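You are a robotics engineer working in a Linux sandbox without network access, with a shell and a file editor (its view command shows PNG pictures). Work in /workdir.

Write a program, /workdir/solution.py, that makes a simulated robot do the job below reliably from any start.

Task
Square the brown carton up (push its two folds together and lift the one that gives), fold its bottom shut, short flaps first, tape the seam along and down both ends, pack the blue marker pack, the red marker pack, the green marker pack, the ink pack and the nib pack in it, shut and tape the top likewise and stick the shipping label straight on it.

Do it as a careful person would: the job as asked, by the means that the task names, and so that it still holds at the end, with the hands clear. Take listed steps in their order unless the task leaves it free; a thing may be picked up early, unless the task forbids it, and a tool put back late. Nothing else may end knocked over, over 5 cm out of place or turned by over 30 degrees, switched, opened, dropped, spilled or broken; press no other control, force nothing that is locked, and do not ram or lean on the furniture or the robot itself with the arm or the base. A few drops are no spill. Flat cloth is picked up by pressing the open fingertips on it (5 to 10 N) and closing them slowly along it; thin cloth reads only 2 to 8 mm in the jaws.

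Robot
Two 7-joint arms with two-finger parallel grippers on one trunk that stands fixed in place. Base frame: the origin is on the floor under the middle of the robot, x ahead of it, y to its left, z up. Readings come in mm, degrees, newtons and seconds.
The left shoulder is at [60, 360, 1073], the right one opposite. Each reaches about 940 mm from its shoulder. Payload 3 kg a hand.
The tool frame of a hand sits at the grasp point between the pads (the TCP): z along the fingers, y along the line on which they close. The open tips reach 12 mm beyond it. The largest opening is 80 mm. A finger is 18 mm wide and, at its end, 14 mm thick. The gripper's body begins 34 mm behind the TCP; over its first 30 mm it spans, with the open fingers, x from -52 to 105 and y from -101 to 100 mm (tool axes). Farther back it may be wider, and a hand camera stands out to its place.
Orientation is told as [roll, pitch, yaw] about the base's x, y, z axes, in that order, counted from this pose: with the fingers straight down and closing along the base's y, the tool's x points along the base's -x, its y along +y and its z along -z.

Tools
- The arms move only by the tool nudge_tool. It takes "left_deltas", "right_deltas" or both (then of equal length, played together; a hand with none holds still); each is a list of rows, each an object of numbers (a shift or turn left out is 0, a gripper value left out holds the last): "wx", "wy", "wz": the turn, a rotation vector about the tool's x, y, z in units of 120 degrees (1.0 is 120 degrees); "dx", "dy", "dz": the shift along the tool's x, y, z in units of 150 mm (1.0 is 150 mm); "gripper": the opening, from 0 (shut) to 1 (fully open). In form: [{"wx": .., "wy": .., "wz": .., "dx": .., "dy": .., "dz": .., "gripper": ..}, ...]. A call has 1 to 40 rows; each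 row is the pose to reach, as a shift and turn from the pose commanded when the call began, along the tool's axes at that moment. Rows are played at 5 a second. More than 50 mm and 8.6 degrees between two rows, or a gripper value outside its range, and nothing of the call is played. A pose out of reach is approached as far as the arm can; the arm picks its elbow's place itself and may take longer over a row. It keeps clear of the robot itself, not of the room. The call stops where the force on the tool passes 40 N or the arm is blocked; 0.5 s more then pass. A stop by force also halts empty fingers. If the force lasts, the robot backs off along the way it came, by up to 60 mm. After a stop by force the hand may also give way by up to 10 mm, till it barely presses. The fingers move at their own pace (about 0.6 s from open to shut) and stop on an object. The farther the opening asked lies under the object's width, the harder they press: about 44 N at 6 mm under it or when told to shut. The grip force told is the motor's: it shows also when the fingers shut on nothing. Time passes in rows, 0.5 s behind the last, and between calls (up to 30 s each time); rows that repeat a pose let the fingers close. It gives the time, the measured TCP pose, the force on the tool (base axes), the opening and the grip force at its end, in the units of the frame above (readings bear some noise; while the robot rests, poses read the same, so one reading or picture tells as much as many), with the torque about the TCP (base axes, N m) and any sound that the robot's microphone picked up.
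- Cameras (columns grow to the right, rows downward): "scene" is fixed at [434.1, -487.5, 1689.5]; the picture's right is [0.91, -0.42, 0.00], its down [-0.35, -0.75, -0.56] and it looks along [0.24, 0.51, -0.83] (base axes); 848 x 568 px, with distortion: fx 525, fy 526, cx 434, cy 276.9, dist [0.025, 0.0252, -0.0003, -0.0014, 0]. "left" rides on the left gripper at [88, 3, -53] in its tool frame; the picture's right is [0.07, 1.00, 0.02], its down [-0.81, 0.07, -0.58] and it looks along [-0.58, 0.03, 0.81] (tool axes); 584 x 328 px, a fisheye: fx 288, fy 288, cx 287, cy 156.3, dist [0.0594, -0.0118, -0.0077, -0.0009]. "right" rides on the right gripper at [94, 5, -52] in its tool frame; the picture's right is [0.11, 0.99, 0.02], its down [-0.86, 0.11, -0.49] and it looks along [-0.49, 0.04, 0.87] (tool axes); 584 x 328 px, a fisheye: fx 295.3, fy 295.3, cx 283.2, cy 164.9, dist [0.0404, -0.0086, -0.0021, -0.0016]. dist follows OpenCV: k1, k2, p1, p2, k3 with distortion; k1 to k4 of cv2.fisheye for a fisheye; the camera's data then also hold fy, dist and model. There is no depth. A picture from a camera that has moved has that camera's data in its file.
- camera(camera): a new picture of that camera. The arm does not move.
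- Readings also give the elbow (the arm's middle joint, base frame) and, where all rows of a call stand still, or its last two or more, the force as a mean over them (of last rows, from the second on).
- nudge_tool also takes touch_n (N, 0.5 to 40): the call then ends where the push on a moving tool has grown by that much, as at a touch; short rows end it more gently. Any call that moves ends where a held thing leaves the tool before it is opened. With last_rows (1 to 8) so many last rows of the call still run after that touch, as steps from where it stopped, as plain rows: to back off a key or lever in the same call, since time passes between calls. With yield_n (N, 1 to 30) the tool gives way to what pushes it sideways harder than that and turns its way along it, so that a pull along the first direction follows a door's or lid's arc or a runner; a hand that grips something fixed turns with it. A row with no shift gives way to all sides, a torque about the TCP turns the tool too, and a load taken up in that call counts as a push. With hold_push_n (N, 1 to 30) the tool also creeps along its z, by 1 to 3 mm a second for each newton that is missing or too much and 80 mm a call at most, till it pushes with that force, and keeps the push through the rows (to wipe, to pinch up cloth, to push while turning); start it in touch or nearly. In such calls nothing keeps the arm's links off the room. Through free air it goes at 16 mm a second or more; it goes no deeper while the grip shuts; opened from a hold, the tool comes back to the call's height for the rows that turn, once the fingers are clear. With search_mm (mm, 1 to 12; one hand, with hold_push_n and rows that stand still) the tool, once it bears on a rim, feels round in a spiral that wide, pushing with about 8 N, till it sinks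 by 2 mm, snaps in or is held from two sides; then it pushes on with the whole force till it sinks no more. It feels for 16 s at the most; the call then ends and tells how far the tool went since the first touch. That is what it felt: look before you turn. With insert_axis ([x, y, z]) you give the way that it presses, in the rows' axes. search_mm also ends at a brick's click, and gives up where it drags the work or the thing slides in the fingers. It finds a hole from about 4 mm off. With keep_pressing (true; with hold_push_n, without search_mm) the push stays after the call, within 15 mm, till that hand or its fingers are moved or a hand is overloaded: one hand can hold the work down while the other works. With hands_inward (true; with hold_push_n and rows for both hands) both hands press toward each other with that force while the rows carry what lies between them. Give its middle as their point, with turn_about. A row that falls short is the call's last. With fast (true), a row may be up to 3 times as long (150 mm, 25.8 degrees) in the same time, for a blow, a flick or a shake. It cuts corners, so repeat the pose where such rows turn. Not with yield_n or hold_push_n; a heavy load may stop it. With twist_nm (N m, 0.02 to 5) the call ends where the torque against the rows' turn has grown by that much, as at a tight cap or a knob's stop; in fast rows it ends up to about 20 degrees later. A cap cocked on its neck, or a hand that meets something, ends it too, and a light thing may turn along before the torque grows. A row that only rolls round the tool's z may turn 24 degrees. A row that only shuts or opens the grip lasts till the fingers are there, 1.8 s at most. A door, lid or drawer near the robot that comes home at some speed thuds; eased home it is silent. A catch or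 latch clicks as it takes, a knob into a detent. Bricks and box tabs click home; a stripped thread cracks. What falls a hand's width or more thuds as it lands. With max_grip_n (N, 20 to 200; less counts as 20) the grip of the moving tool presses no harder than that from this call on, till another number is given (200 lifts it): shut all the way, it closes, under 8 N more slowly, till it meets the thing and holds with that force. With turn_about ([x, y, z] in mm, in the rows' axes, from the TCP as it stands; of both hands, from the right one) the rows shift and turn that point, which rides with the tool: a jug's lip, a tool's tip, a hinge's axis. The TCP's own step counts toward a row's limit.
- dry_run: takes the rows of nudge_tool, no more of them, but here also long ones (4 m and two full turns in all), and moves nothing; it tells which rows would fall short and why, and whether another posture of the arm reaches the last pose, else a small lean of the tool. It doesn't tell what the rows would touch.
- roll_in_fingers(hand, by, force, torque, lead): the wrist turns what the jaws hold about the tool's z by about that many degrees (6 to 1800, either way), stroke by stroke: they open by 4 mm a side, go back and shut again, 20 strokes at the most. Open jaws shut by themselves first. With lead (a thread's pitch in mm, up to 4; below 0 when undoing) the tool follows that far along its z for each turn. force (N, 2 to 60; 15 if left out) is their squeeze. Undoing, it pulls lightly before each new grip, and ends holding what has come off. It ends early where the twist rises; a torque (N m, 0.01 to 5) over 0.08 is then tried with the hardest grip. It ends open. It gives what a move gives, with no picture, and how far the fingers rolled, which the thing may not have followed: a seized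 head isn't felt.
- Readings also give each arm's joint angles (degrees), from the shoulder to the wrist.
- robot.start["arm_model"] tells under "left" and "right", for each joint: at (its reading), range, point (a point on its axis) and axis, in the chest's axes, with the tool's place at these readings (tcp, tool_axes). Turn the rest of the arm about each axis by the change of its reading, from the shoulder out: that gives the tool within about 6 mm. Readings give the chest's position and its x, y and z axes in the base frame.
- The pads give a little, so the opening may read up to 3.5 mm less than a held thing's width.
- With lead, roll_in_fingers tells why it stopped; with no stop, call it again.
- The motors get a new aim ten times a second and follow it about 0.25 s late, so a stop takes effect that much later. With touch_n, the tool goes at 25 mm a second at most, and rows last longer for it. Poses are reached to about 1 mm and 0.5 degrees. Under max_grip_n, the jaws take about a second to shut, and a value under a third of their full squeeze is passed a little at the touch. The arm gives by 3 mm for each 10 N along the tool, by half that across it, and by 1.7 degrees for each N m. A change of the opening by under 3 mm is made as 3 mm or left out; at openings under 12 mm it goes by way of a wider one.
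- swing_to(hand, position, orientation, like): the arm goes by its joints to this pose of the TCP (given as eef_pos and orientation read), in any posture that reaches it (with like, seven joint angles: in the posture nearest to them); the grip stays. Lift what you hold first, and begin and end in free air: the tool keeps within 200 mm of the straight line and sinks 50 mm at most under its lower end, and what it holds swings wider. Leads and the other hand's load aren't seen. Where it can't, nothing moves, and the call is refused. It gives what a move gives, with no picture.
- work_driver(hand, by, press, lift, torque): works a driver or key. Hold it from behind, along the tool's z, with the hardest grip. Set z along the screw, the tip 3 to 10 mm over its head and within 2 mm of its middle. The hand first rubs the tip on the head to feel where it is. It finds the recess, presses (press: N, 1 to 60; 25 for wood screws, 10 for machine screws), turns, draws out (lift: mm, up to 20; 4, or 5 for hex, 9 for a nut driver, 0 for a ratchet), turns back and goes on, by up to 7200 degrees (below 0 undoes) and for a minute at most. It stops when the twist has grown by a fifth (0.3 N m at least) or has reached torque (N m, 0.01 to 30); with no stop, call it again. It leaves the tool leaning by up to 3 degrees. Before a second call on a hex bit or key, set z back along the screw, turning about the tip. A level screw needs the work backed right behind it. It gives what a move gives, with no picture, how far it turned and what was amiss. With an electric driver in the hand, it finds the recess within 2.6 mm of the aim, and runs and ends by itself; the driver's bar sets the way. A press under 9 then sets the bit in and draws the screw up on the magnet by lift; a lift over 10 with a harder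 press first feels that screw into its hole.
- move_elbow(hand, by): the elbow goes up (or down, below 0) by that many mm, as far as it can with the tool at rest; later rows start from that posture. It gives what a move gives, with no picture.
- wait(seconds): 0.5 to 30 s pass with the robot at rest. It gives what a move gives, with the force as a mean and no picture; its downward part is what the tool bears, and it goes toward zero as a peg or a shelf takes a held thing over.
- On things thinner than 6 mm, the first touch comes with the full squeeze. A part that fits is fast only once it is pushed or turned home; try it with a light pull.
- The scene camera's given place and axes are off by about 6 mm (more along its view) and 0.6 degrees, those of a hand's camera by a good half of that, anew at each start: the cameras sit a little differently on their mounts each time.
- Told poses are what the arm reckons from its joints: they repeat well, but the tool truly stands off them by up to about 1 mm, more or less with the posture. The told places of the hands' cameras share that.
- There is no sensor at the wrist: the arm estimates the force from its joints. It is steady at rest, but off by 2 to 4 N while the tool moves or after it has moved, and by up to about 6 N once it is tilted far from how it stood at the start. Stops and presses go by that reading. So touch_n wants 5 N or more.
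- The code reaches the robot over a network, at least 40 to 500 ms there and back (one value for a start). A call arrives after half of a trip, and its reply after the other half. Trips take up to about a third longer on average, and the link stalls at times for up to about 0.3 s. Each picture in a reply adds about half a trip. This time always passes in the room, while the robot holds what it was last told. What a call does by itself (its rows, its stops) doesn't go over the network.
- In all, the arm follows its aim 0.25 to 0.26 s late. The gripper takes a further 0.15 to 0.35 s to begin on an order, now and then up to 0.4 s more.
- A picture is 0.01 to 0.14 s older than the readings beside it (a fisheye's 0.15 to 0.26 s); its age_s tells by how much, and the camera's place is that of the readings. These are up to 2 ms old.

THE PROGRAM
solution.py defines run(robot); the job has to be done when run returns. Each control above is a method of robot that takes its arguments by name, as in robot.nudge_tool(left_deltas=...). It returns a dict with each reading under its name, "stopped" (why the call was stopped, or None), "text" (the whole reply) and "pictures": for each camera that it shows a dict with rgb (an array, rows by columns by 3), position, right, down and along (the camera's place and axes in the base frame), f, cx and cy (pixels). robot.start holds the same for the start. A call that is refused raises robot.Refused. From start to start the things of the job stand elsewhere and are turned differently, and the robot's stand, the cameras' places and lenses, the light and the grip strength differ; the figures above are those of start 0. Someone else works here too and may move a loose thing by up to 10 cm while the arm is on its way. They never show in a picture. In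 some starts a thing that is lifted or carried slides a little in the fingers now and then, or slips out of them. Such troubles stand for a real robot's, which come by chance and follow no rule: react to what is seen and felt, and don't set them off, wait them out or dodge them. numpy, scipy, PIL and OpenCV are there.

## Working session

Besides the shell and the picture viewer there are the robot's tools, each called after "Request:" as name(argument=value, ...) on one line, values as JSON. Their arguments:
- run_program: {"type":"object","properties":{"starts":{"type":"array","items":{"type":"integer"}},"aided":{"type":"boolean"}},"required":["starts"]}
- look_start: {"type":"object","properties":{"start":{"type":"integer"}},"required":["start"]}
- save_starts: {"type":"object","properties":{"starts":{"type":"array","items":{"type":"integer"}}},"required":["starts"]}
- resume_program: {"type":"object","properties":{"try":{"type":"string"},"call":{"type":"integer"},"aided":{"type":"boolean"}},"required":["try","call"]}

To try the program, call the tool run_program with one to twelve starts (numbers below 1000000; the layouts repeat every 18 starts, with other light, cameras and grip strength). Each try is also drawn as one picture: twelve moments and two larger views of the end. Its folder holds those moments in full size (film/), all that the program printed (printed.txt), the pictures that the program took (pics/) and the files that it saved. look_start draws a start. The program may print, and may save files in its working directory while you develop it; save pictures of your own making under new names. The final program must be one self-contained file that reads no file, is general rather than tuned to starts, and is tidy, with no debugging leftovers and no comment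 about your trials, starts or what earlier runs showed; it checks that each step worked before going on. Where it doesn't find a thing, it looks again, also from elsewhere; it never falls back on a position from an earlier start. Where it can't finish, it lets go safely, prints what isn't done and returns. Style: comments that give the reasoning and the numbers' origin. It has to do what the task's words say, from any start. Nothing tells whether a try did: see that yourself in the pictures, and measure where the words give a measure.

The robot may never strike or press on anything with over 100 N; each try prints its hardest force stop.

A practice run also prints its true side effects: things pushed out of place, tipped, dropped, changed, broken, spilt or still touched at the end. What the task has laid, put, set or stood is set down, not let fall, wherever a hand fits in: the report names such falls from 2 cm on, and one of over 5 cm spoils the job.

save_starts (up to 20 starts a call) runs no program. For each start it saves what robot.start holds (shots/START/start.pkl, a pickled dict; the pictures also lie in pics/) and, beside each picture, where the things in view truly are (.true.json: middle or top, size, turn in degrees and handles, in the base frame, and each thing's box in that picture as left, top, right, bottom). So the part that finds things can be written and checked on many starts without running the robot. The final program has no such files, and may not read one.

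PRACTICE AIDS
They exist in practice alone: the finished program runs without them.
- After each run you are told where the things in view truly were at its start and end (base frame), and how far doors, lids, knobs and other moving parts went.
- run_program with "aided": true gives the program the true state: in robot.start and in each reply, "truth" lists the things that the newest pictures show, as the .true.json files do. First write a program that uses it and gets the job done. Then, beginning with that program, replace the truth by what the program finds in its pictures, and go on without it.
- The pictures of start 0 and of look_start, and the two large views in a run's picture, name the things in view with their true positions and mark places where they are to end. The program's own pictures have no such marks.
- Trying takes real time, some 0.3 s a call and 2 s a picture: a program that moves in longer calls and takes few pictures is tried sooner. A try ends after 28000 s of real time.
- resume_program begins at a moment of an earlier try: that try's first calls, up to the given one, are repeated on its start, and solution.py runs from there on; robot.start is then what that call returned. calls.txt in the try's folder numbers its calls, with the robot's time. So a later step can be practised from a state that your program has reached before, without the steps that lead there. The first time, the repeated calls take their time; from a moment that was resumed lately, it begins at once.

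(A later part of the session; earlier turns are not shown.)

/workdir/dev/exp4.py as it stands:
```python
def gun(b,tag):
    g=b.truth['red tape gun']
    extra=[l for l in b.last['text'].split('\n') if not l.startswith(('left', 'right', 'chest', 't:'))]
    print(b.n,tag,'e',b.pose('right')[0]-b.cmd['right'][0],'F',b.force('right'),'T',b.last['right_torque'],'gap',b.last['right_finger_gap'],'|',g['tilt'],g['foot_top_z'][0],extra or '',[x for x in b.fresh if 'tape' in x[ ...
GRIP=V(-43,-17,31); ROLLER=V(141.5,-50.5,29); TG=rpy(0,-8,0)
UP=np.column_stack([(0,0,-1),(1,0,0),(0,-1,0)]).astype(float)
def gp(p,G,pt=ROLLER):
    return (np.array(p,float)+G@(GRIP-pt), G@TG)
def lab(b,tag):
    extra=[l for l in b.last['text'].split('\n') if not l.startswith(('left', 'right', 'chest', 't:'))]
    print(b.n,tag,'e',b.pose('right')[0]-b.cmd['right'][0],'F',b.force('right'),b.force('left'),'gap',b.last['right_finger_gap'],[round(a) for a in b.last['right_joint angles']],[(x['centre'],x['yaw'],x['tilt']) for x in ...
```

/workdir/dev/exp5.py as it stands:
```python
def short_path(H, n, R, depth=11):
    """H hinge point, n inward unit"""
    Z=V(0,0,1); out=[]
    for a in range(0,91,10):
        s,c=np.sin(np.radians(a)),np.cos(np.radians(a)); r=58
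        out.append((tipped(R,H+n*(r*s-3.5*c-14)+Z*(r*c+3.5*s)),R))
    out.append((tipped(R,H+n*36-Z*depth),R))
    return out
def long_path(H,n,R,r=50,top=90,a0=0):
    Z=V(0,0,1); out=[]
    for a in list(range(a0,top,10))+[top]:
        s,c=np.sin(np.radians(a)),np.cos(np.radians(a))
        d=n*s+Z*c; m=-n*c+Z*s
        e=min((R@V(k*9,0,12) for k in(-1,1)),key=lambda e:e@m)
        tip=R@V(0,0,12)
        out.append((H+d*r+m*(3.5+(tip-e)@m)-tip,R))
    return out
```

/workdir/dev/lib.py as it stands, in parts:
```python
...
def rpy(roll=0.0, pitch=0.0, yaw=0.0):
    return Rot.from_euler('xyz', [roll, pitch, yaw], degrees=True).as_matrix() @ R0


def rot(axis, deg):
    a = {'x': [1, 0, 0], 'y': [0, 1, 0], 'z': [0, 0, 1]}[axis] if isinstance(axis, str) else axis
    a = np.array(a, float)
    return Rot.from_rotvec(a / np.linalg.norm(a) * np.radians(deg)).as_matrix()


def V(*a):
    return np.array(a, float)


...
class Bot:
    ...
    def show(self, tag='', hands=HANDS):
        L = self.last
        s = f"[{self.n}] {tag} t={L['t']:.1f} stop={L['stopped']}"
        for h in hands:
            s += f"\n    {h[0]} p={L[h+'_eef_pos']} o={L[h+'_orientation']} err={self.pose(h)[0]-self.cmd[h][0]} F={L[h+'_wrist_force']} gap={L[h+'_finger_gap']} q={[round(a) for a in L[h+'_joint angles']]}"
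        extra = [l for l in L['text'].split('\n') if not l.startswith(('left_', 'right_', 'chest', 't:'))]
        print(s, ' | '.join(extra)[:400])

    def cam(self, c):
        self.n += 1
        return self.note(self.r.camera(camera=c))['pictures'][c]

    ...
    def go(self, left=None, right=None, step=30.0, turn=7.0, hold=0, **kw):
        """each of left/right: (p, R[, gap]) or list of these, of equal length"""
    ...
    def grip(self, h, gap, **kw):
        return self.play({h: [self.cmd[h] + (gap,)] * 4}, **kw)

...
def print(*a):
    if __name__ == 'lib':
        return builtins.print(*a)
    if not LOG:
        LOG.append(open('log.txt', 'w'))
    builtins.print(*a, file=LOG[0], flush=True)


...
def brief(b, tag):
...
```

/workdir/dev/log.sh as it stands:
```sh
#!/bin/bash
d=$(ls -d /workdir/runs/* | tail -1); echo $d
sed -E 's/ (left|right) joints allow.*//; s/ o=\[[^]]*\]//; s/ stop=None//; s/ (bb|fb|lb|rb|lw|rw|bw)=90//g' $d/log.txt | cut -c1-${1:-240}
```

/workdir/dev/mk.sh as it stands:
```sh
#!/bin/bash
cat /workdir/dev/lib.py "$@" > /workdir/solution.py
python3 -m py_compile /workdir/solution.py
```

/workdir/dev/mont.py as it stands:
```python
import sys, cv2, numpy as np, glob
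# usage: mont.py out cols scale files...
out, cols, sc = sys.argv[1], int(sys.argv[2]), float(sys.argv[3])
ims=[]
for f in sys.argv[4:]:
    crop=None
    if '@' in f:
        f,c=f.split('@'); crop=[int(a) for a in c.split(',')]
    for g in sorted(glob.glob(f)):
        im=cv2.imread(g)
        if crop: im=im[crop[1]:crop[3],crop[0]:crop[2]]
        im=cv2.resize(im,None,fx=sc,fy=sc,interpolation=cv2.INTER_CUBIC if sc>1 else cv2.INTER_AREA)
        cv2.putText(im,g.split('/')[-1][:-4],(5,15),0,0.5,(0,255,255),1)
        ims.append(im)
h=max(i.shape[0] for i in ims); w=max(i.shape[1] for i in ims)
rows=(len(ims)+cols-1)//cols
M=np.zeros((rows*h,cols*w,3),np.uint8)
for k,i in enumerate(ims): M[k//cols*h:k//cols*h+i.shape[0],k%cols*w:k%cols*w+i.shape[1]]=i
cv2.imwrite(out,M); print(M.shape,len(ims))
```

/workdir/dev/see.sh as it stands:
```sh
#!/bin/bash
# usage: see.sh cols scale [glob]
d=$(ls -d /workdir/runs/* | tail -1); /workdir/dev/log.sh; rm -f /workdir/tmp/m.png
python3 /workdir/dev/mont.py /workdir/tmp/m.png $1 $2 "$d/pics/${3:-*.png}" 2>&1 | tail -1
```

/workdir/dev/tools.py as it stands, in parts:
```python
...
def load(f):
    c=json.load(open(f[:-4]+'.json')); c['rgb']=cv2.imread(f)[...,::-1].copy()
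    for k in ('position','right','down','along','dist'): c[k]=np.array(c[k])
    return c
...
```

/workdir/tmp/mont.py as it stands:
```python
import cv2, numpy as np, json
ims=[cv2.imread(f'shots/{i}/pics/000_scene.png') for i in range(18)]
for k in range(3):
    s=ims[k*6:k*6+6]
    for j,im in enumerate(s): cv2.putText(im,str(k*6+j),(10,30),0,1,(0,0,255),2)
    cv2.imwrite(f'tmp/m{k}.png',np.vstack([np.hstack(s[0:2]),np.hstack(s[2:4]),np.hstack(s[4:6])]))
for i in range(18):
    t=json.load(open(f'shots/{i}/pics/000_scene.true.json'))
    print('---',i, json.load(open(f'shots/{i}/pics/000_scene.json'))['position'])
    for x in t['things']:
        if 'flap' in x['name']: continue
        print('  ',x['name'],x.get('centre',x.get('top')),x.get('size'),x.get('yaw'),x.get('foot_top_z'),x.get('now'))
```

Request:
resume_program(try="040_start4", call=198, aided=true)

```text
start 4: the program ran to its end; ended at 571 s after 29 calls; force stops 1, the hardest at 48 N; side effects: order pack was dropped, not set down; order pack was dropped, not set down; marker pack was let fall 12 cm into its place; marker pack was let fall 15 cm into its place; picture: runs/044_start4/film.png
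truly, at the start (base frame, mm): brown carton middle [697.0, 52.0, 742.0], turned -89.0 degrees; marker pack middle [607.0, 320.0, 751.0], turned -87.0 degrees; brown carton inside top [652.0, 51.0, 818.0], turned -89.0 degrees; marker pack middle [704.0, 295.0, 751.0], turned -83.0 degrees; marker pack middle [810.0, 298.0, 751.0], turned -82.0 degrees; ink pack middle [891.0, 334.0, 760.0], turned -71.0 degrees; nib pack middle [883.0, 190.0, 760.0], turned -96.0 degrees; shipping label middle [764.0, -461.0, 815.0], turned -95.0 degrees; red tape gun middle [710.0, -317.0, 769.0], turned 1.0 degrees; brown carton back bottom flap middle [611.0, -100.0, 751.0], turned to 0.0 degrees (shut 90.0, open 0.0); brown carton back wall middle [700.0, -98.0, 751.0], turned to 178.0 degrees (shut 90.0, open 0.0); brown carton back top flap middle [789.0, -96.0, 751.0], turned to 0.0 degrees (shut 90.0, open 0.0); brown carton left bottom flap middle [611.0, 85.0, 748.0], turned to 0.0 degrees (shut 90.0, open 0.0); brown carton front bottom flap middle [608.0, 50.0, 742.0], turned to 0.0 degrees (shut 90.0, open 0.0); brown carton left wall middle [696.0, 87.0, 748.0], turned to 2.0 degrees (shut 90.0, open 0.0); label feeder middle [789.0, -463.0, 777.0], turned -95.0 degrees
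truly, at the end (base frame, mm): brown carton middle [654.0, 49.0, 793.0], turned -1.0 degrees; marker pack middle [652.0, -48.0, 759.0], turned 1.0 degrees; marker pack middle [653.0, 14.0, 759.0], turned 1.0 degrees; marker pack middle [810.0, 298.0, 751.0], turned -82.0 degrees; ink pack middle [891.0, 334.0, 760.0], turned -71.0 degrees; nib pack middle [883.0, 190.0, 760.0], turned -96.0 degrees; brown carton front top flap middle [654.0, 49.0, 882.0], turned to 0.2 degrees (shut 90.0, open 0.0); brown carton back top flap middle [651.0, -105.0, 882.0], turned to -1.2 degrees (shut 90.0, open 0.0); brown carton left top flap middle [541.0, -26.0, 878.0], turned to 0.0 degrees (shut 90.0, open 0.0); brown carton right top flap middle [765.0, -30.0, 878.0], turned to -0.0 degrees (shut 90.0, open 0.0); brown carton back wall middle [651.0, -104.0, 793.0], turned to 90.1 degrees (shut 90.0, open 0.0); brown carton left wall middle [541.0, -26.0, 793.0], turned to 89.9 degrees (shut 90.0, open 0.0); brown carton right wall middle [765.0, -30.0, 793.0], turned to 89.9 degrees (shut 90.0, open 0.0); brown carton front bottom flap middle [654.0, 11.0, 742.0], turned to 90.1 degrees (shut 90.0, open 0.0); brown carton back bottom flap middle [652.0, -66.0, 742.0], turned to 90.1 degrees (shut 90.0, open 0.0); brown carton left bottom flap middle [579.0, -26.0, 746.0], turned to 89.8 degrees (shut 90.0, open 0.0)
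truly, parts that move: brown carton back bottom flap turns from 90 (shut) to 0 (open) degrees: 0 at the start, 0 to 90.2 on the way, 90.1 at the end; brown carton back wall turns from 90 (shut) to 0 (open) degrees: 178 at the start, 90.1 to 178 on the way, 90.1 at the end; brown carton back top flap turns from 90 (shut) to 0 (open) degrees: 0 at the start, -1.2 to 0.8 on the way, -1.2 at the end; brown carton left bottom flap turns from 90 (shut) to 0 (open) degrees: 0 at the start, 0 to 89.9 on the way, 89.8 at the end; brown carton front bottom flap turns from 90 (shut) to 0 (open) degrees: 0 at the start, 0 to 90.2 on the way, 90.1 at the end; brown carton left wall turns from 90 (shut) to 0 (open) degrees: 2 at the start, 2 to 89.9 on the way, 89.9 at the end; brown carton right bottom flap turns from 90 (shut) to 0 (open) degrees: 89.9 at the start, 89.8 to 89.9 on the way, 89.8 at the end; brown carton right wall turns from 90 (shut) to 0 (open) degrees: 89.9 at the start, 89.9 to 89.9 on the way, 89.9 at the end
```

```bash
cd /workdir && dev/see.sh 2 1
```

```text
/workdir/runs/044_start4
3 sq t=494 lF=[-4,16,5] e=6.2 g=35.9 rF=[-2,-13,0] e=6.6 g=36.4 c=[619,60,866] yaw=-179 tilt=90
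[3]  t=493.7
    l p=[553.7, 72.8, 889.9] err=[ 1.2  6.1 -0.1] F=[-4.1, 16.3, 5.4] gap=35.9 q=[22, 33, -12, 125, 105, 91, -22]
    r p=[557.5, -109.0, 889.3] err=[ 2.  -6.3 -0.7] F=[-2.4, -13.4, 0.2] gap=36.4 q=[-64, 85, 71, 130, 25, 30, 7]
4 turned t=499 lF=[-5,12,2] e=6.3 g=35.9 rF=[0,-8,-3] e=6.5 g=36.4 c=[666,59,883] yaw=22 tilt=90
[4]  t=499.4
    l p=[690.4, 73.7, 948.1] err=[ 1.9  6.  -0.6] F=[-4.9, 12.3, 1.8] gap=35.9 q=[17, 41, -10, 100, 102, 89, 85]
    r p=[693.4, -107.9, 947.9] err=[ 1.9 -6.2 -0.9] F=[0.3, -8.1, -3.3] gap=36.4 q=[-44, 68, 64, 102, 46, 50, 97]
5 down t=502 lF=[-5,12,4] e=6.8 g=35.9 rF=[0,-9,-1] e=5.6 g=36.4 c=[666,60,854] yaw=-5 tilt=90
6 rel t=504 lF=[-4,1,2] e=0.1 g=35.9 rF=[-2,5,-3] e=0.6 g=36.4 c=[666,60,854] yaw=-89 tilt=90
8 sq t=510 lF=[-4,13,3] e=6.4 g=59.8 rF=[-1,-10,-3] e=6.4 g=60.6 c=[667,61,854] yaw=-127 tilt=90
9 turned t=515 lF=[-5,11,1] e=5.9 g=60.1 rF=[1,-9,-4] e=6.6 g=60.3 c=[650,59,821] yaw=1 tilt=90
10 down t=517 lF=[-5,12,4] e=7.4 g=60.1 rF=[-2,-6,6] e=6.0 g=60.3 c=[650,60,792] yaw=1 tilt=89
[10]  t=517.2
    l p=[705.3, 74.9, 828.3] err=[1.8 7.2 0.3] F=[-5.2, 12.4, 4.0] gap=60.1 q=[16, 58, -10, 88, 104, 91, 35]
    r p=[708.2, -106.8, 830.8] err=[ 1.7 -5.1  2.8] F=[-1.6, -6.2, 5.5] gap=60.3 q=[-37, 79, 57, 90, 40, 52, 48]
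11 rel t=519 lF=[-4,0,2] e=0.7 g=59.8 rF=[0,5,5] e=4.1 g=60.3 c=[648,59,793] yaw=1 tilt=90
{'name': 'brown carton inside', 'top': [620.0, -17.0, 911.0], 'size': [208.0, 138.0], 'yaw': -179.0}
15 at t=532 lF=[0,0,1] e=0.7 g=74.9 rF=[-2,1,1] e=0.7 g=60.3 c=[648,59,793] yaw=1 tilt=90
16 grip t=534 lF=[0,0,0] e=0.7 g=52.0 rF=[-2,1,1] e=0.7 g=60.3 c=[648,59,793] yaw=1 tilt=90
17 up t=537 lF=[0,0,0] e=1.0 g=52.0 rF=[-1,0,1] e=0.7 g=60.3 c=[648,59,793] yaw=1 tilt=90
18 in t=545 lF=[0,0,0] e=1.4 g=52.0 rF=[0,0,2] e=0.7 g=60.3 c=[653,51,793] yaw=-1 tilt=90
20 drop e [-0.6  0.3 -0.3] F [-0.4  0.3  2.5] [-0.5 -0.1  0.4] gap 60.3 [-115, 28, 124, 133, -25, 66, 24] [([701.0, -27.0, 740.0], -91.0, 180)] ['heard: thud']
23 at t=556 lF=[0,-2,1] e=1.1 g=74.9 rF=[2,1,0] e=0.7 g=60.3 c=[653,50,793] yaw=-1 tilt=90
24 grip t=558 lF=[0,-2,1] e=1.1 g=52.0 rF=[2,1,0] e=0.7 g=60.3 c=[653,50,793] yaw=-1 tilt=90
25 up t=561 lF=[0,0,0] e=1.3 g=52.0 rF=[0,1,1] e=0.7 g=60.3 c=[653,50,793] yaw=-1 tilt=90
26 in t=567 STOP stopped in row 26 (left hand): the force on the tool passed its limit at 48 N (the readings are from after the stop); the commanded pose is now the measured one lF=[-2,0,6] e=0.0 g=52.0 rF=[1,0,1] e=0.8 g=60.3 c=[654,50,792
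28 drop e [-0.6  0.3 -0.3] F [ 1.  -0.4  1.3] [-1.2 -1.8  0.9] gap 60.3 [-115, 28, 124, 133, -25, 66, 24] [([701.0, -28.0, 740.0], -91.0, 180)] ['heard: thud', 'stops so far: 1, the hardest at 48 N']
(328, 1168, 3) 2
```

```bash
cd /workdir
sed -n '209,213p' runs/044_start4/calls.txt; cat > dev/exp3.py <<'EOF'
def packs(b): print('   ',[(x['name'][:3],x['centre'],x['yaw'],x['tilt']) for x in b.fresh if 'pack' in x['name'] and x['centre'][1]<150])
def run(robot):
    b = Bot(robot)
    Z=V(0,0,1); B=rot('z',1); C=V(649.5,-18,740)
    def arc(s,a,r=55,up=0):
        R=B@rot('x',-s*25)@rpy(0,0,-90*s)
        d=V(0,s*np.sin(np.radians(a)),np.cos(np.radians(a))); m=V(0,-s*np.cos(np.radians(a)),np.sin(np.radians(a)))
        tip=C+B@(V(0,s*77,104)+r*d+m*10)+Z*up
        return (tip-R@V(0,0,9),R,0)
    b.go(left=[(V(600,250,1020),None),arc(1,-5,up=60)],right=[(V(600,-280,1020),rpy(0,0,90)),arc(-1,-5,up=60)]); b.show('')
    for a in (-5,15,35,55,75,95,110,125):
        b.go(left=arc(1,a),right=arc(-1,a),step=6,hold=2); brief(b,f'a{a}')
    b.cam('scene')
    b.go(left=[arc(1,a) for a in(100,70)]+[arc(1,70,up=130)],right=[arc(-1,a) for a in(100,70)]+[arc(-1,70,up=130)],step=10,hold=2); brief(b,'rel')
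    b.go(right=(V(520,-330,1080),rpy()),left=(V(550,300,1050),rpy())); b.cam('scene')
EOF
dev/mk.sh dev/exp4.py dev/exp5.py dev/exp3.py
```

```text
209 519.1 s nudge_tool
210 520.9 s nudge_tool
211 527.5 s nudge_tool
212 530.0 s nudge_tool
213 532.0 s nudge_tool
```

```bash
cd /workdir/dev && python3 -c "
from lib import *
for s in (1,-1):
    R=rot('x',-s*25)@rpy(0,0,-90*s); print(s,R[:,0],R[:,2], R@V(100,0,-50))"
```

```text
1 [-0.   0.9 -0.4] [ 0.  -0.4 -0.9] [ -0.  111.8   3.1]
-1 [-0.  -0.9 -0.4] [ 0.   0.4 -0.9] [  -0.  -111.8    3.1]
```

```bash
cd /workdir && sed -i "s/R=B@rot('x',-s\*25)@/R=B@rot('x',-s*(25-max(a,0)*.12))@/" dev/exp3.py && dev/mk.sh dev/exp4.py dev/exp5.py dev/exp3.py
```

```text
(no output)
```

Request:
resume_program(try="044_start4", call=211, aided=true)

```text
start 4: the program ran to its end; ended at 558 s after 13 calls; force stops 0; side effects: none; picture: runs/045_start4/film.png
truly, at the start (base frame, mm): brown carton middle [697.0, 52.0, 742.0], turned -89.0 degrees; marker pack middle [607.0, 320.0, 751.0], turned -87.0 degrees; brown carton inside top [652.0, 51.0, 818.0], turned -89.0 degrees; marker pack middle [704.0, 295.0, 751.0], turned -83.0 degrees; marker pack middle [810.0, 298.0, 751.0], turned -82.0 degrees; ink pack middle [891.0, 334.0, 760.0], turned -71.0 degrees; nib pack middle [883.0, 190.0, 760.0], turned -96.0 degrees; shipping label middle [764.0, -461.0, 815.0], turned -95.0 degrees; red tape gun middle [710.0, -317.0, 769.0], turned 1.0 degrees; brown carton back bottom flap middle [611.0, -100.0, 751.0], turned to 0.0 degrees (shut 90.0, open 0.0); brown carton back wall middle [700.0, -98.0, 751.0], turned to 178.0 degrees (shut 90.0, open 0.0); brown carton back top flap middle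 [789.0, -96.0, 751.0], turned to 0.0 degrees (shut 90.0, open 0.0); brown carton left bottom flap middle [611.0, 85.0, 748.0], turned to 0.0 degrees (shut 90.0, open 0.0); brown carton front bottom flap middle [608.0, 50.0, 742.0], turned to 0.0 degrees (shut 90.0, open 0.0); brown carton left wall middle [696.0, 87.0, 748.0], turned to 2.0 degrees (shut 90.0, open 0.0); label feeder middle [789.0, -463.0, 777.0], turned -95.0 degrees
truly, at the end (base frame, mm): brown carton middle [648.0, 61.0, 793.0], turned 1.0 degrees; marker pack middle [607.0, 320.0, 751.0], turned -87.0 degrees; marker pack middle [704.0, 298.0, 751.0], turned -84.0 degrees; marker pack middle [810.0, 298.0, 751.0], turned -82.0 degrees; ink pack middle [891.0, 334.0, 760.0], turned -71.0 degrees; nib pack middle [883.0, 190.0, 760.0], turned -96.0 degrees; shipping label middle [698.0, -14.0, 740.0], turned -89.0 degrees; brown carton front top flap middle [647.0, 95.0, 861.0], turned to -63.2 degrees (shut 90.0, open 0.0); brown carton back top flap middle [652.0, -126.0, 861.0], turned to -62.3 degrees (shut 90.0, open 0.0); brown carton left top flap middle [538.0, -18.0, 878.0], turned to 0.0 degrees (shut 90.0, open 0.0); red tape gun middle [709.0, -337.0, 769.0], turned 1.0 degrees; brown carton back wall middle [651.0, -92.0, 793.0], turned to 90.1 degrees (shut 90.0, open 0.0); brown carton left wall middle [538.0, -18.0, 793.0], turned to 89.9 degrees (shut 90.0, open 0.0); brown carton right top flap middle [761.0, -13.0, 878.0], turned to -0.0 degrees (shut 90.0, open 0.0); brown carton front bottom flap middle [649.0, 23.0, 742.0], turned to 90.2 degrees (shut 90.0, open 0.0); label feeder middle [789.0, -463.0, 777.0], turned -95.0 degrees
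truly, parts that move: brown carton back bottom flap turns from 90 (shut) to 0 (open) degrees: 0 at the start, 0 to 90.2 on the way, 90.2 at the end; brown carton back wall turns from 90 (shut) to 0 (open) degrees: 178 at the start, 90.1 to 178 on the way, 90.1 at the end; brown carton back top flap turns from 90 (shut) to 0 (open) degrees: 0 at the start, -118.3 to 0.8 on the way, -62.3 at the end; brown carton left bottom flap turns from 90 (shut) to 0 (open) degrees: 0 at the start, 0 to 89.9 on the way, 89.9 at the end; brown carton front bottom flap turns from 90 (shut) to 0 (open) degrees: 0 at the start, 0 to 90.2 on the way, 90.2 at the end; brown carton left wall turns from 90 (shut) to 0 (open) degrees: 2 at the start, 2 to 89.9 on the way, 89.9 at the end; brown carton right bottom flap turns from 90 (shut) to 0 (open) degrees: 89.9 at the start, 89.9 to 89.9 on the way, 89.9 at the end; brown carton right wall turns from 90 (shut) to 0 (open) degrees: 89.9 at the start, 89.9 to 89.9 on the way, 89.9 at the end
```

```bash
cd /workdir && dev/see.sh 2 0.7
```

```text
/workdir/runs/045_start4
[1]  t=533.2
    l p=[649.2, 47.9, 967.1] err=[ 0.9 -0.1  1. ] F=[-0.9, 1.1, 0.9] gap=0.0 q=[39, 24, -17, 106, 41, 48, -92]
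    r p=[652.1, -84.6, 966.0] err=[ 1.4 -0.6 -0.1] F=[0.4, -0.9, 1.4] gap=0.0 q=[-41, 51, 72, 109, -33, 46, -51]
2 a-5 t=536 lF=[-1,-1,4] e=2.4 g=0.0 rF=[-6,0,25] e=11.8 g=0.0 c=[648,59,794] yaw=1 tilt=90 ft=-6
3 a15 t=538 lF=[-2,-5,2] e=3.1 g=0.0 rF=[-1,3,16] e=7.4 g=0.0 c=[648,59,794] yaw=1 tilt=91 bt=-14 ft=-17
4 a35 t=540 lF=[-1,-6,5] e=4.3 g=0.0 rF=[1,6,5] e=3.1 g=0.0 c=[648,61,793] yaw=1 tilt=90 bt=-35 ft=-29
5 a55 t=542 lF=[-1,-3,6] e=4.5 g=0.0 rF=[-1,4,6] e=2.6 g=0.0 c=[648,62,793] yaw=1 tilt=90 bt=-54 ft=-50
6 a75 t=544 lF=[-1,-4,5] e=3.9 g=0.0 rF=[0,4,6] e=2.8 g=0.0 c=[648,62,793] yaw=1 tilt=90 bt=-72 ft=-69
7 a95 t=545 lF=[0,-3,6] e=4.0 g=0.0 rF=[0,4,6] e=2.8 g=0.0 c=[648,62,793] yaw=1 tilt=90 bt=-89 ft=-88
8 a110 t=547 lF=[-1,-2,6] e=3.6 g=0.0 rF=[0,1,7] e=2.6 g=0.0 c=[648,62,793] yaw=1 tilt=90 bt=-102 ft=-102
9 a125 t=549 lF=[-1,0,7] e=4.7 g=0.0 rF=[0,0,8] e=3.0 g=0.0 c=[648,62,793] yaw=1 tilt=90 bt=-118 ft=-120
11 rel t=554 lF=[0,0,1] e=1.1 g=0.0 rF=[1,0,-2] e=1.4 g=0.0 c=[648,61,793] yaw=1 tilt=90 bt=-62 ft=-63
(398, 1188, 3) 2
```

View /workdir/tmp/m.png

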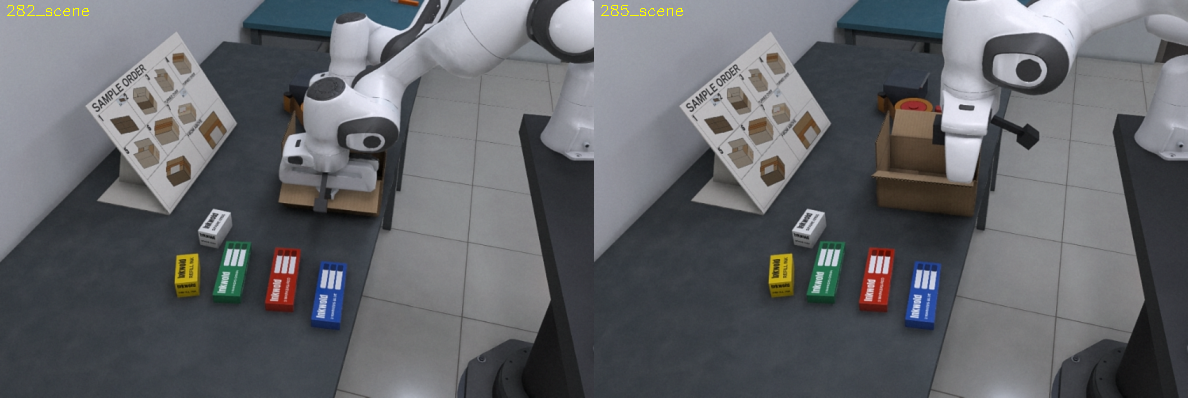

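```bash
cd /workdir && tail -2 runs/045_start4/calls.txt; cat > dev/exp3.py <<'EOF'
def packs(b): print('   ',[(x['name'][:3],x['centre'],x['yaw'],x['tilt']) for x in b.fresh if 'pack' in x['name'] and x['centre'][1]<150], [l for l in b.last['text'].split('\n') if 'heard' in l])
def run(robot):
    b = Bot(robot)
    Z=V(0,0,1); B=rot('z',1); C=V(649.5,-15.5,740)
    def put(x,y,yaw,top,s,th,u,v,psi,z,w):
        Q=rot('z',yaw); R=Q@rpy(0,th,0)   # camera toward Q@(-1,0,0)
        P=V(x,y,740+top)+Q@V(s,0,0)
        b.go(left=[(V(P[0]-30,P[1],1000),R,w+20),(P+40*Z,R)]); b.go(left=(P,R),step=8,hold=3); b.grip('left',0,max_grip_n=20)
        Rp=B@rpy(0,0,psi); T=C+B@V(u,v,z)
        b.go(left=[(V(P[0]-30,P[1],1020),R),(T+(290-z)*Z,Rp)]); packs(b); b.go(left=(T+50*Z,Rp),step=15); b.go(left=(T,Rp),step=5,hold=3); brief(b,'in'); packs(b); b.cam('left')
        b.grip('left',w+5); brief(b,'drop'); packs(b)
        b.go(left=(T+(260-z)*Z,None)); b.cam('left')
    put(607,320,-87,22,63,20,50,14,-11,77,53)
    put(704,298,96,22,63,20,-50,-14,169,77,53)
    put(810,298,-82,22,63,11,50,14,-11,77,53)
EOF
dev/mk.sh dev/exp4.py dev/exp5.py dev/exp3.py
```

```text
223 557.2 s nudge_tool
224 557.4 s camera
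```

Request:
resume_program(try="045_start4", call=223, aided=true)

```text
start 4: the program crashed; ended at 597 s after 14 calls; force stops 0; side effects: order pack is still touched; marker pack was let fall 3 cm into its place; picture: runs/046_start4/film.png
truly, at the start (base frame, mm): brown carton middle [697.0, 52.0, 742.0], turned -89.0 degrees; marker pack middle [607.0, 320.0, 751.0], turned -87.0 degrees; brown carton inside top [652.0, 51.0, 818.0], turned -89.0 degrees; marker pack middle [704.0, 295.0, 751.0], turned -83.0 degrees; marker pack middle [810.0, 298.0, 751.0], turned -82.0 degrees; ink pack middle [891.0, 334.0, 760.0], turned -71.0 degrees; nib pack middle [883.0, 190.0, 760.0], turned -96.0 degrees; shipping label middle [764.0, -461.0, 815.0], turned -95.0 degrees; red tape gun middle [710.0, -317.0, 769.0], turned 1.0 degrees; brown carton back bottom flap middle [611.0, -100.0, 751.0], turned to 0.0 degrees (shut 90.0, open 0.0); brown carton back wall middle [700.0, -98.0, 751.0], turned to 178.0 degrees (shut 90.0, open 0.0); brown carton back top flap middle [789.0, -96.0, 751.0], turned to 0.0 degrees (shut 90.0, open 0.0); brown carton left bottom flap middle [611.0, 85.0, 748.0], turned to 0.0 degrees (shut 90.0, open 0.0); brown carton front bottom flap middle [608.0, 50.0, 742.0], turned to 0.0 degrees (shut 90.0, open 0.0); brown carton left wall middle [696.0, 87.0, 748.0], turned to 2.0 degrees (shut 90.0, open 0.0); label feeder middle [789.0, -463.0, 777.0], turned -95.0 degrees
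truly, at the end (base frame, mm): brown carton middle [648.0, 61.0, 793.0], turned 1.0 degrees; marker pack middle [650.0, 10.0, 759.0], turned -11.0 degrees; brown carton inside top [650.0, -15.0, 748.0], turned 1.0 degrees; marker pack middle [671.0, 87.0, 1001.0], turned -41.0 degrees; marker pack middle [810.0, 298.0, 751.0], turned -82.0 degrees; ink pack middle [891.0, 334.0, 760.0], turned -71.0 degrees; nib pack middle [883.0, 190.0, 760.0], turned -96.0 degrees; brown carton front top flap middle [647.0, 95.0, 861.0], turned to -63.2 degrees (shut 90.0, open 0.0); brown carton left top flap middle [538.0, -18.0, 878.0], turned to 0.0 degrees (shut 90.0, open 0.0); brown carton right top flap middle [762.0, -13.0, 878.0], turned to -0.0 degrees (shut 90.0, open 0.0); brown carton left wall middle [538.0, -18.0, 793.0], turned to 89.9 degrees (shut 90.0, open 0.0); brown carton front bottom flap middle [649.0, 23.0, 742.0], turned to 90.1 degrees (shut 90.0, open 0.0); brown carton back top flap middle [652.0, -126.0, 861.0], turned to -62.1 degrees (shut 90.0, open 0.0); brown carton right wall middle [762.0, -13.0, 793.0], turned to 89.9 degrees (shut 90.0, open 0.0); brown carton left bottom flap middle [576.0, -17.0, 746.0], turned to 89.8 degrees (shut 90.0, open 0.0); brown carton back wall middle [651.0, -92.0, 793.0], turned to 90.1 degrees (shut 90.0, open 0.0)
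truly, parts that move: brown carton back bottom flap turns from 90 (shut) to 0 (open) degrees: 0 at the start, 0 to 90.2 on the way, 90.1 at the end; brown carton back wall turns from 90 (shut) to 0 (open) degrees: 178 at the start, 90.1 to 178 on the way, 90.1 at the end; brown carton back top flap turns from 90 (shut) to 0 (open) degrees: 0 at the start, -118.3 to 0.7 on the way, -62.1 at the end; brown carton left bottom flap turns from 90 (shut) to 0 (open) degrees: 0 at the start, 0 to 89.9 on the way, 89.8 at the end; brown carton front bottom flap turns from 90 (shut) to 0 (open) degrees: 0 at the start, 0 to 90.2 on the way, 90.1 at the end; brown carton left wall turns from 90 (shut) to 0 (open) degrees: 2 at the start, 2 to 89.9 on the way, 89.9 at the end; brown carton front top flap turns from 90 (shut) to 0 (open) degrees: 1.2 at the start, -119.9 to 1.2 on the way, -63.2 at the end; brown carton left top flap turns from 90 (shut) to 0 (open) degrees: 0 at the start, 0 to 0 on the way, 0 at the end
Traceback (most recent call last):
  File "solution.py", line 253, in run
    put(704,298,96,22,63,20,-50,-14,169,77,53)
    ~~~^^^^^^^^^^^^^^^^^^^^^^^^^^^^^^^^^^^^^^^
  File "solution.py", line 249, in put
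    b.go(left=[(V(P[0]-30,P[1],1020),R),(T+(290-z)*Z,Rp)]); packs(b); b.go(left=(T+50*Z,Rp),step=15); b.go(left=(T,Rp),step=5,hold=3); brief(b,'in'); packs(b); b.cam('left')
    ~~~~^^^^^^^^^^^^^^^^^^^^^^^^^^^^^^^^^^^^^^^^^^^^^^^^^^
  File "solution.py", line 125, in go
    return self.play(rows, **kw)
           ~~~~~~~~~^^^^^^^^^^^^
  File "solution.py", line 99, in play
    raise RuntimeError('out of reach')
RuntimeError: out of reach
```

```bash
cd /workdir && dev/see.sh 3 0.8 '*left.png'
```

```text
/workdir/runs/046_start4
    [('mar', [646.0, 9.0, 997.0], -10.0, 20)] []
6 in t=578 lF=[1,-1,1] e=0.8 g=52.0 rF=[0,-1,4] e=0.4 g=0.0 c=[648,62,792] yaw=1 tilt=89 bt=-62 ft=-75
    [('mar', [646.0, 10.0, 785.0], -10.0, 20)] []
8 drop t=580 lF=[0,0,2] e=0.9 g=58.0 rF=[0,-1,4] e=0.4 g=0.0 c=[648,62,792] yaw=1 tilt=89 bt=-62 ft=-75
    [('mar', [650.0, 10.0, 759.0], -11.0, 1)] []
[14] REACH t=596.7
    l p=[626.2, 127.1, 1025.6] err=[ -71.2 -233.6  263.6] F=[-0.9, -1.2, -0.3] gap=52.0 q=[85, 91, -110, 108, 94, 108, 118]
    r p=[520.2, -330.3, 1079.7] err=[-0.2 -0.1  0.3] F=[-0.3, 0.0, 1.6] gap=0.0 q=[-116, 28, 125, 133, -24, 66, 23] left hand out of reach, approached as far as the arm can: row 18 (row 18: joint 7 at its end (1 is at the shoulder); short b
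(262, 1401, 3) 2
```

View /workdir/tmp/m.png

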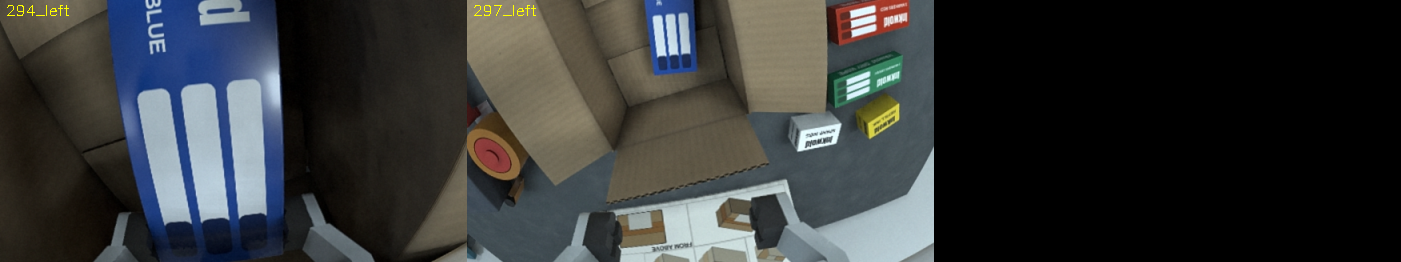

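```bash
cd /workdir
python3 - <<'EOF'
import json,glob,numpy as np,cv2
ims=[]
for s in range(18):
    T={}
    for f in glob.glob(f'shots/{s}/pics/*.true.json'):
        d=json.load(open(f)); d=d['things'] if isinstance(d,dict) else d
        for x in d:
            if 'size' in x and 'centre' in x: T[(x['name'],tuple(x['centre']))]=x
    im=np.full((330,620,3),255,np.uint8)
    P=lambda x,y:(int(310-y*.5),int(320-(x-440)*.5))
    for x in (500,600,700,800,900,1000): cv2.line(im,P(x,620),P(x,-620),(225,225,225),1)
    cv2.line(im,P(440,0),P(1100,0),(225,225,225),1)
    for sy in (360,-360): cv2.circle(im,P(60,sy),int(790*.5),(255,200,200),1)
    o=[]
    for (n,c),x in T.items():
        a=np.radians(x['yaw']); R=np.array([[np.cos(a),-np.sin(a)],[np.sin(a),np.cos(a)]]); l,w=x['size'][:2]
        q=np.array([[-l/2,-w/2],[l/2,-w/2],[l/2,w/2],[-l/2,w/2]])
        if n=='brown carton': q=np.array([[-110,-125],[260,-125],[260,125],[-110,125]]); cc=np.array(c[:2])+R@[75,0]; o.insert(0,f"C=({cc[0]:.0f},{cc[1]:.0f}) yaw{x['yaw']+90:.0f}")
        if 'gun' in n:
            q=np.array([[-154,-29],[-154,-5],[-30,0],[0,50],[40,62],[80,45],[153,-50],[141,-62],[-30,-35]]); o.append(f"gun({c[0]:.0f},{c[1]:.0f},{x['yaw']:.0f})")
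        if 'pack' in n: o.append(f"{n[0]}{np.hypot(c[0]-60,c[1]-360):.0f}/{x['yaw']:.0f}")
        cv2.polylines(im,[np.array([P(*p) for p in q@R.T+c[:2]])],True,(0,0,200) if 'gun' in n else (0,90,150) if 'carton' in n else (0,0,0),1)
    print(s,' '.join(o))
    cv2.putText(im,str(s),(5,20),0,.6,(0,0,0),1); ims.append(im[20:,10:-10])
cv2.imwrite('tmp/m.png',cv2.resize(np.vstack([np.hstack(ims[i:i+3]) for i in range(0,18,3)]),None,fx=.75,fy=.75,interpolation=cv2.INTER_AREA))
EOF
```

```text
0 C=(702,61) yaw28 m580/-70 m489/-93 m663/-70 i743/-86 n792/-100
1 C=(667,-48) yaw-15 m723/-73 m549/-88 m647/-78 i792/-80 n816/-76 gun(746,-336,27)
2 m520/-95 m607/-91 m684/-98 i772/-98 n828/-62
3 C=(730,110) yaw11 m634/86 m736/87 m540/-84 i806/88 n690/121 gun(787,-216,36)
4 C=(698,-23) yaw1 m548/-87 m647/-83 m753/-82 i831/-71 n840/-96 gun(710,-317,1)
5 C=(680,33) yaw-8 m768/-93 m559/-88 m685/-100 i870/-83 n862/-67
6 C=(693,-7) yaw-3 m555/-94 m742/-76 m653/-105 i860/-113 n803/-84
7 C=(632,68) yaw0 m640/-96 m724/99 m539/112 i838/-88 n783/-94
8 C=(722,130) yaw-5 m514/-90 m596/-94 m676/-95 i814/-85 n823/-44 gun(772,-168,19)
9 C=(730,16) yaw-8 m724/95 m548/88 m641/-83 i827/-89 n861/-112 gun(739,-280,22)
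10 C=(681,78) yaw6 m606/-103 m705/-108 m797/-100 i880/-54 n847/-56 gun(782,-206,2)
11 C=(720,76) yaw-1 m507/-75 m596/-65 m683/-65 i764/-73 n782/-78 gun(719,-207,5)
12 C=(666,58) yaw4 m693/70 m529/69 m615/-99 i775/-84 n806/-77 gun(711,-194,6)
13 C=(689,33) yaw19 m717/91 m640/-83 m562/94 i881/-127 n785/-80 gun(732,-240,41)
14 C=(694,4) yaw12 m543/-88 m626/-101 m710/-88 i827/-91 n825/-86 gun(715,-269,10)
15 C=(672,-104) yaw1 m559/-92 m654/-83 m716/-87 i832/-84 n848/-65 gun(667,-356,0)
16 C=(703,-4) yaw-4 m564/-76 m642/-85 m746/-84 i810/-82 n842/-73 gun(702,-265,3)
17 C=(710,-85) yaw5 m572/-99 m660/-98 m744/-91 i845/-102 n853/-87 gun(668,-348,6)
```

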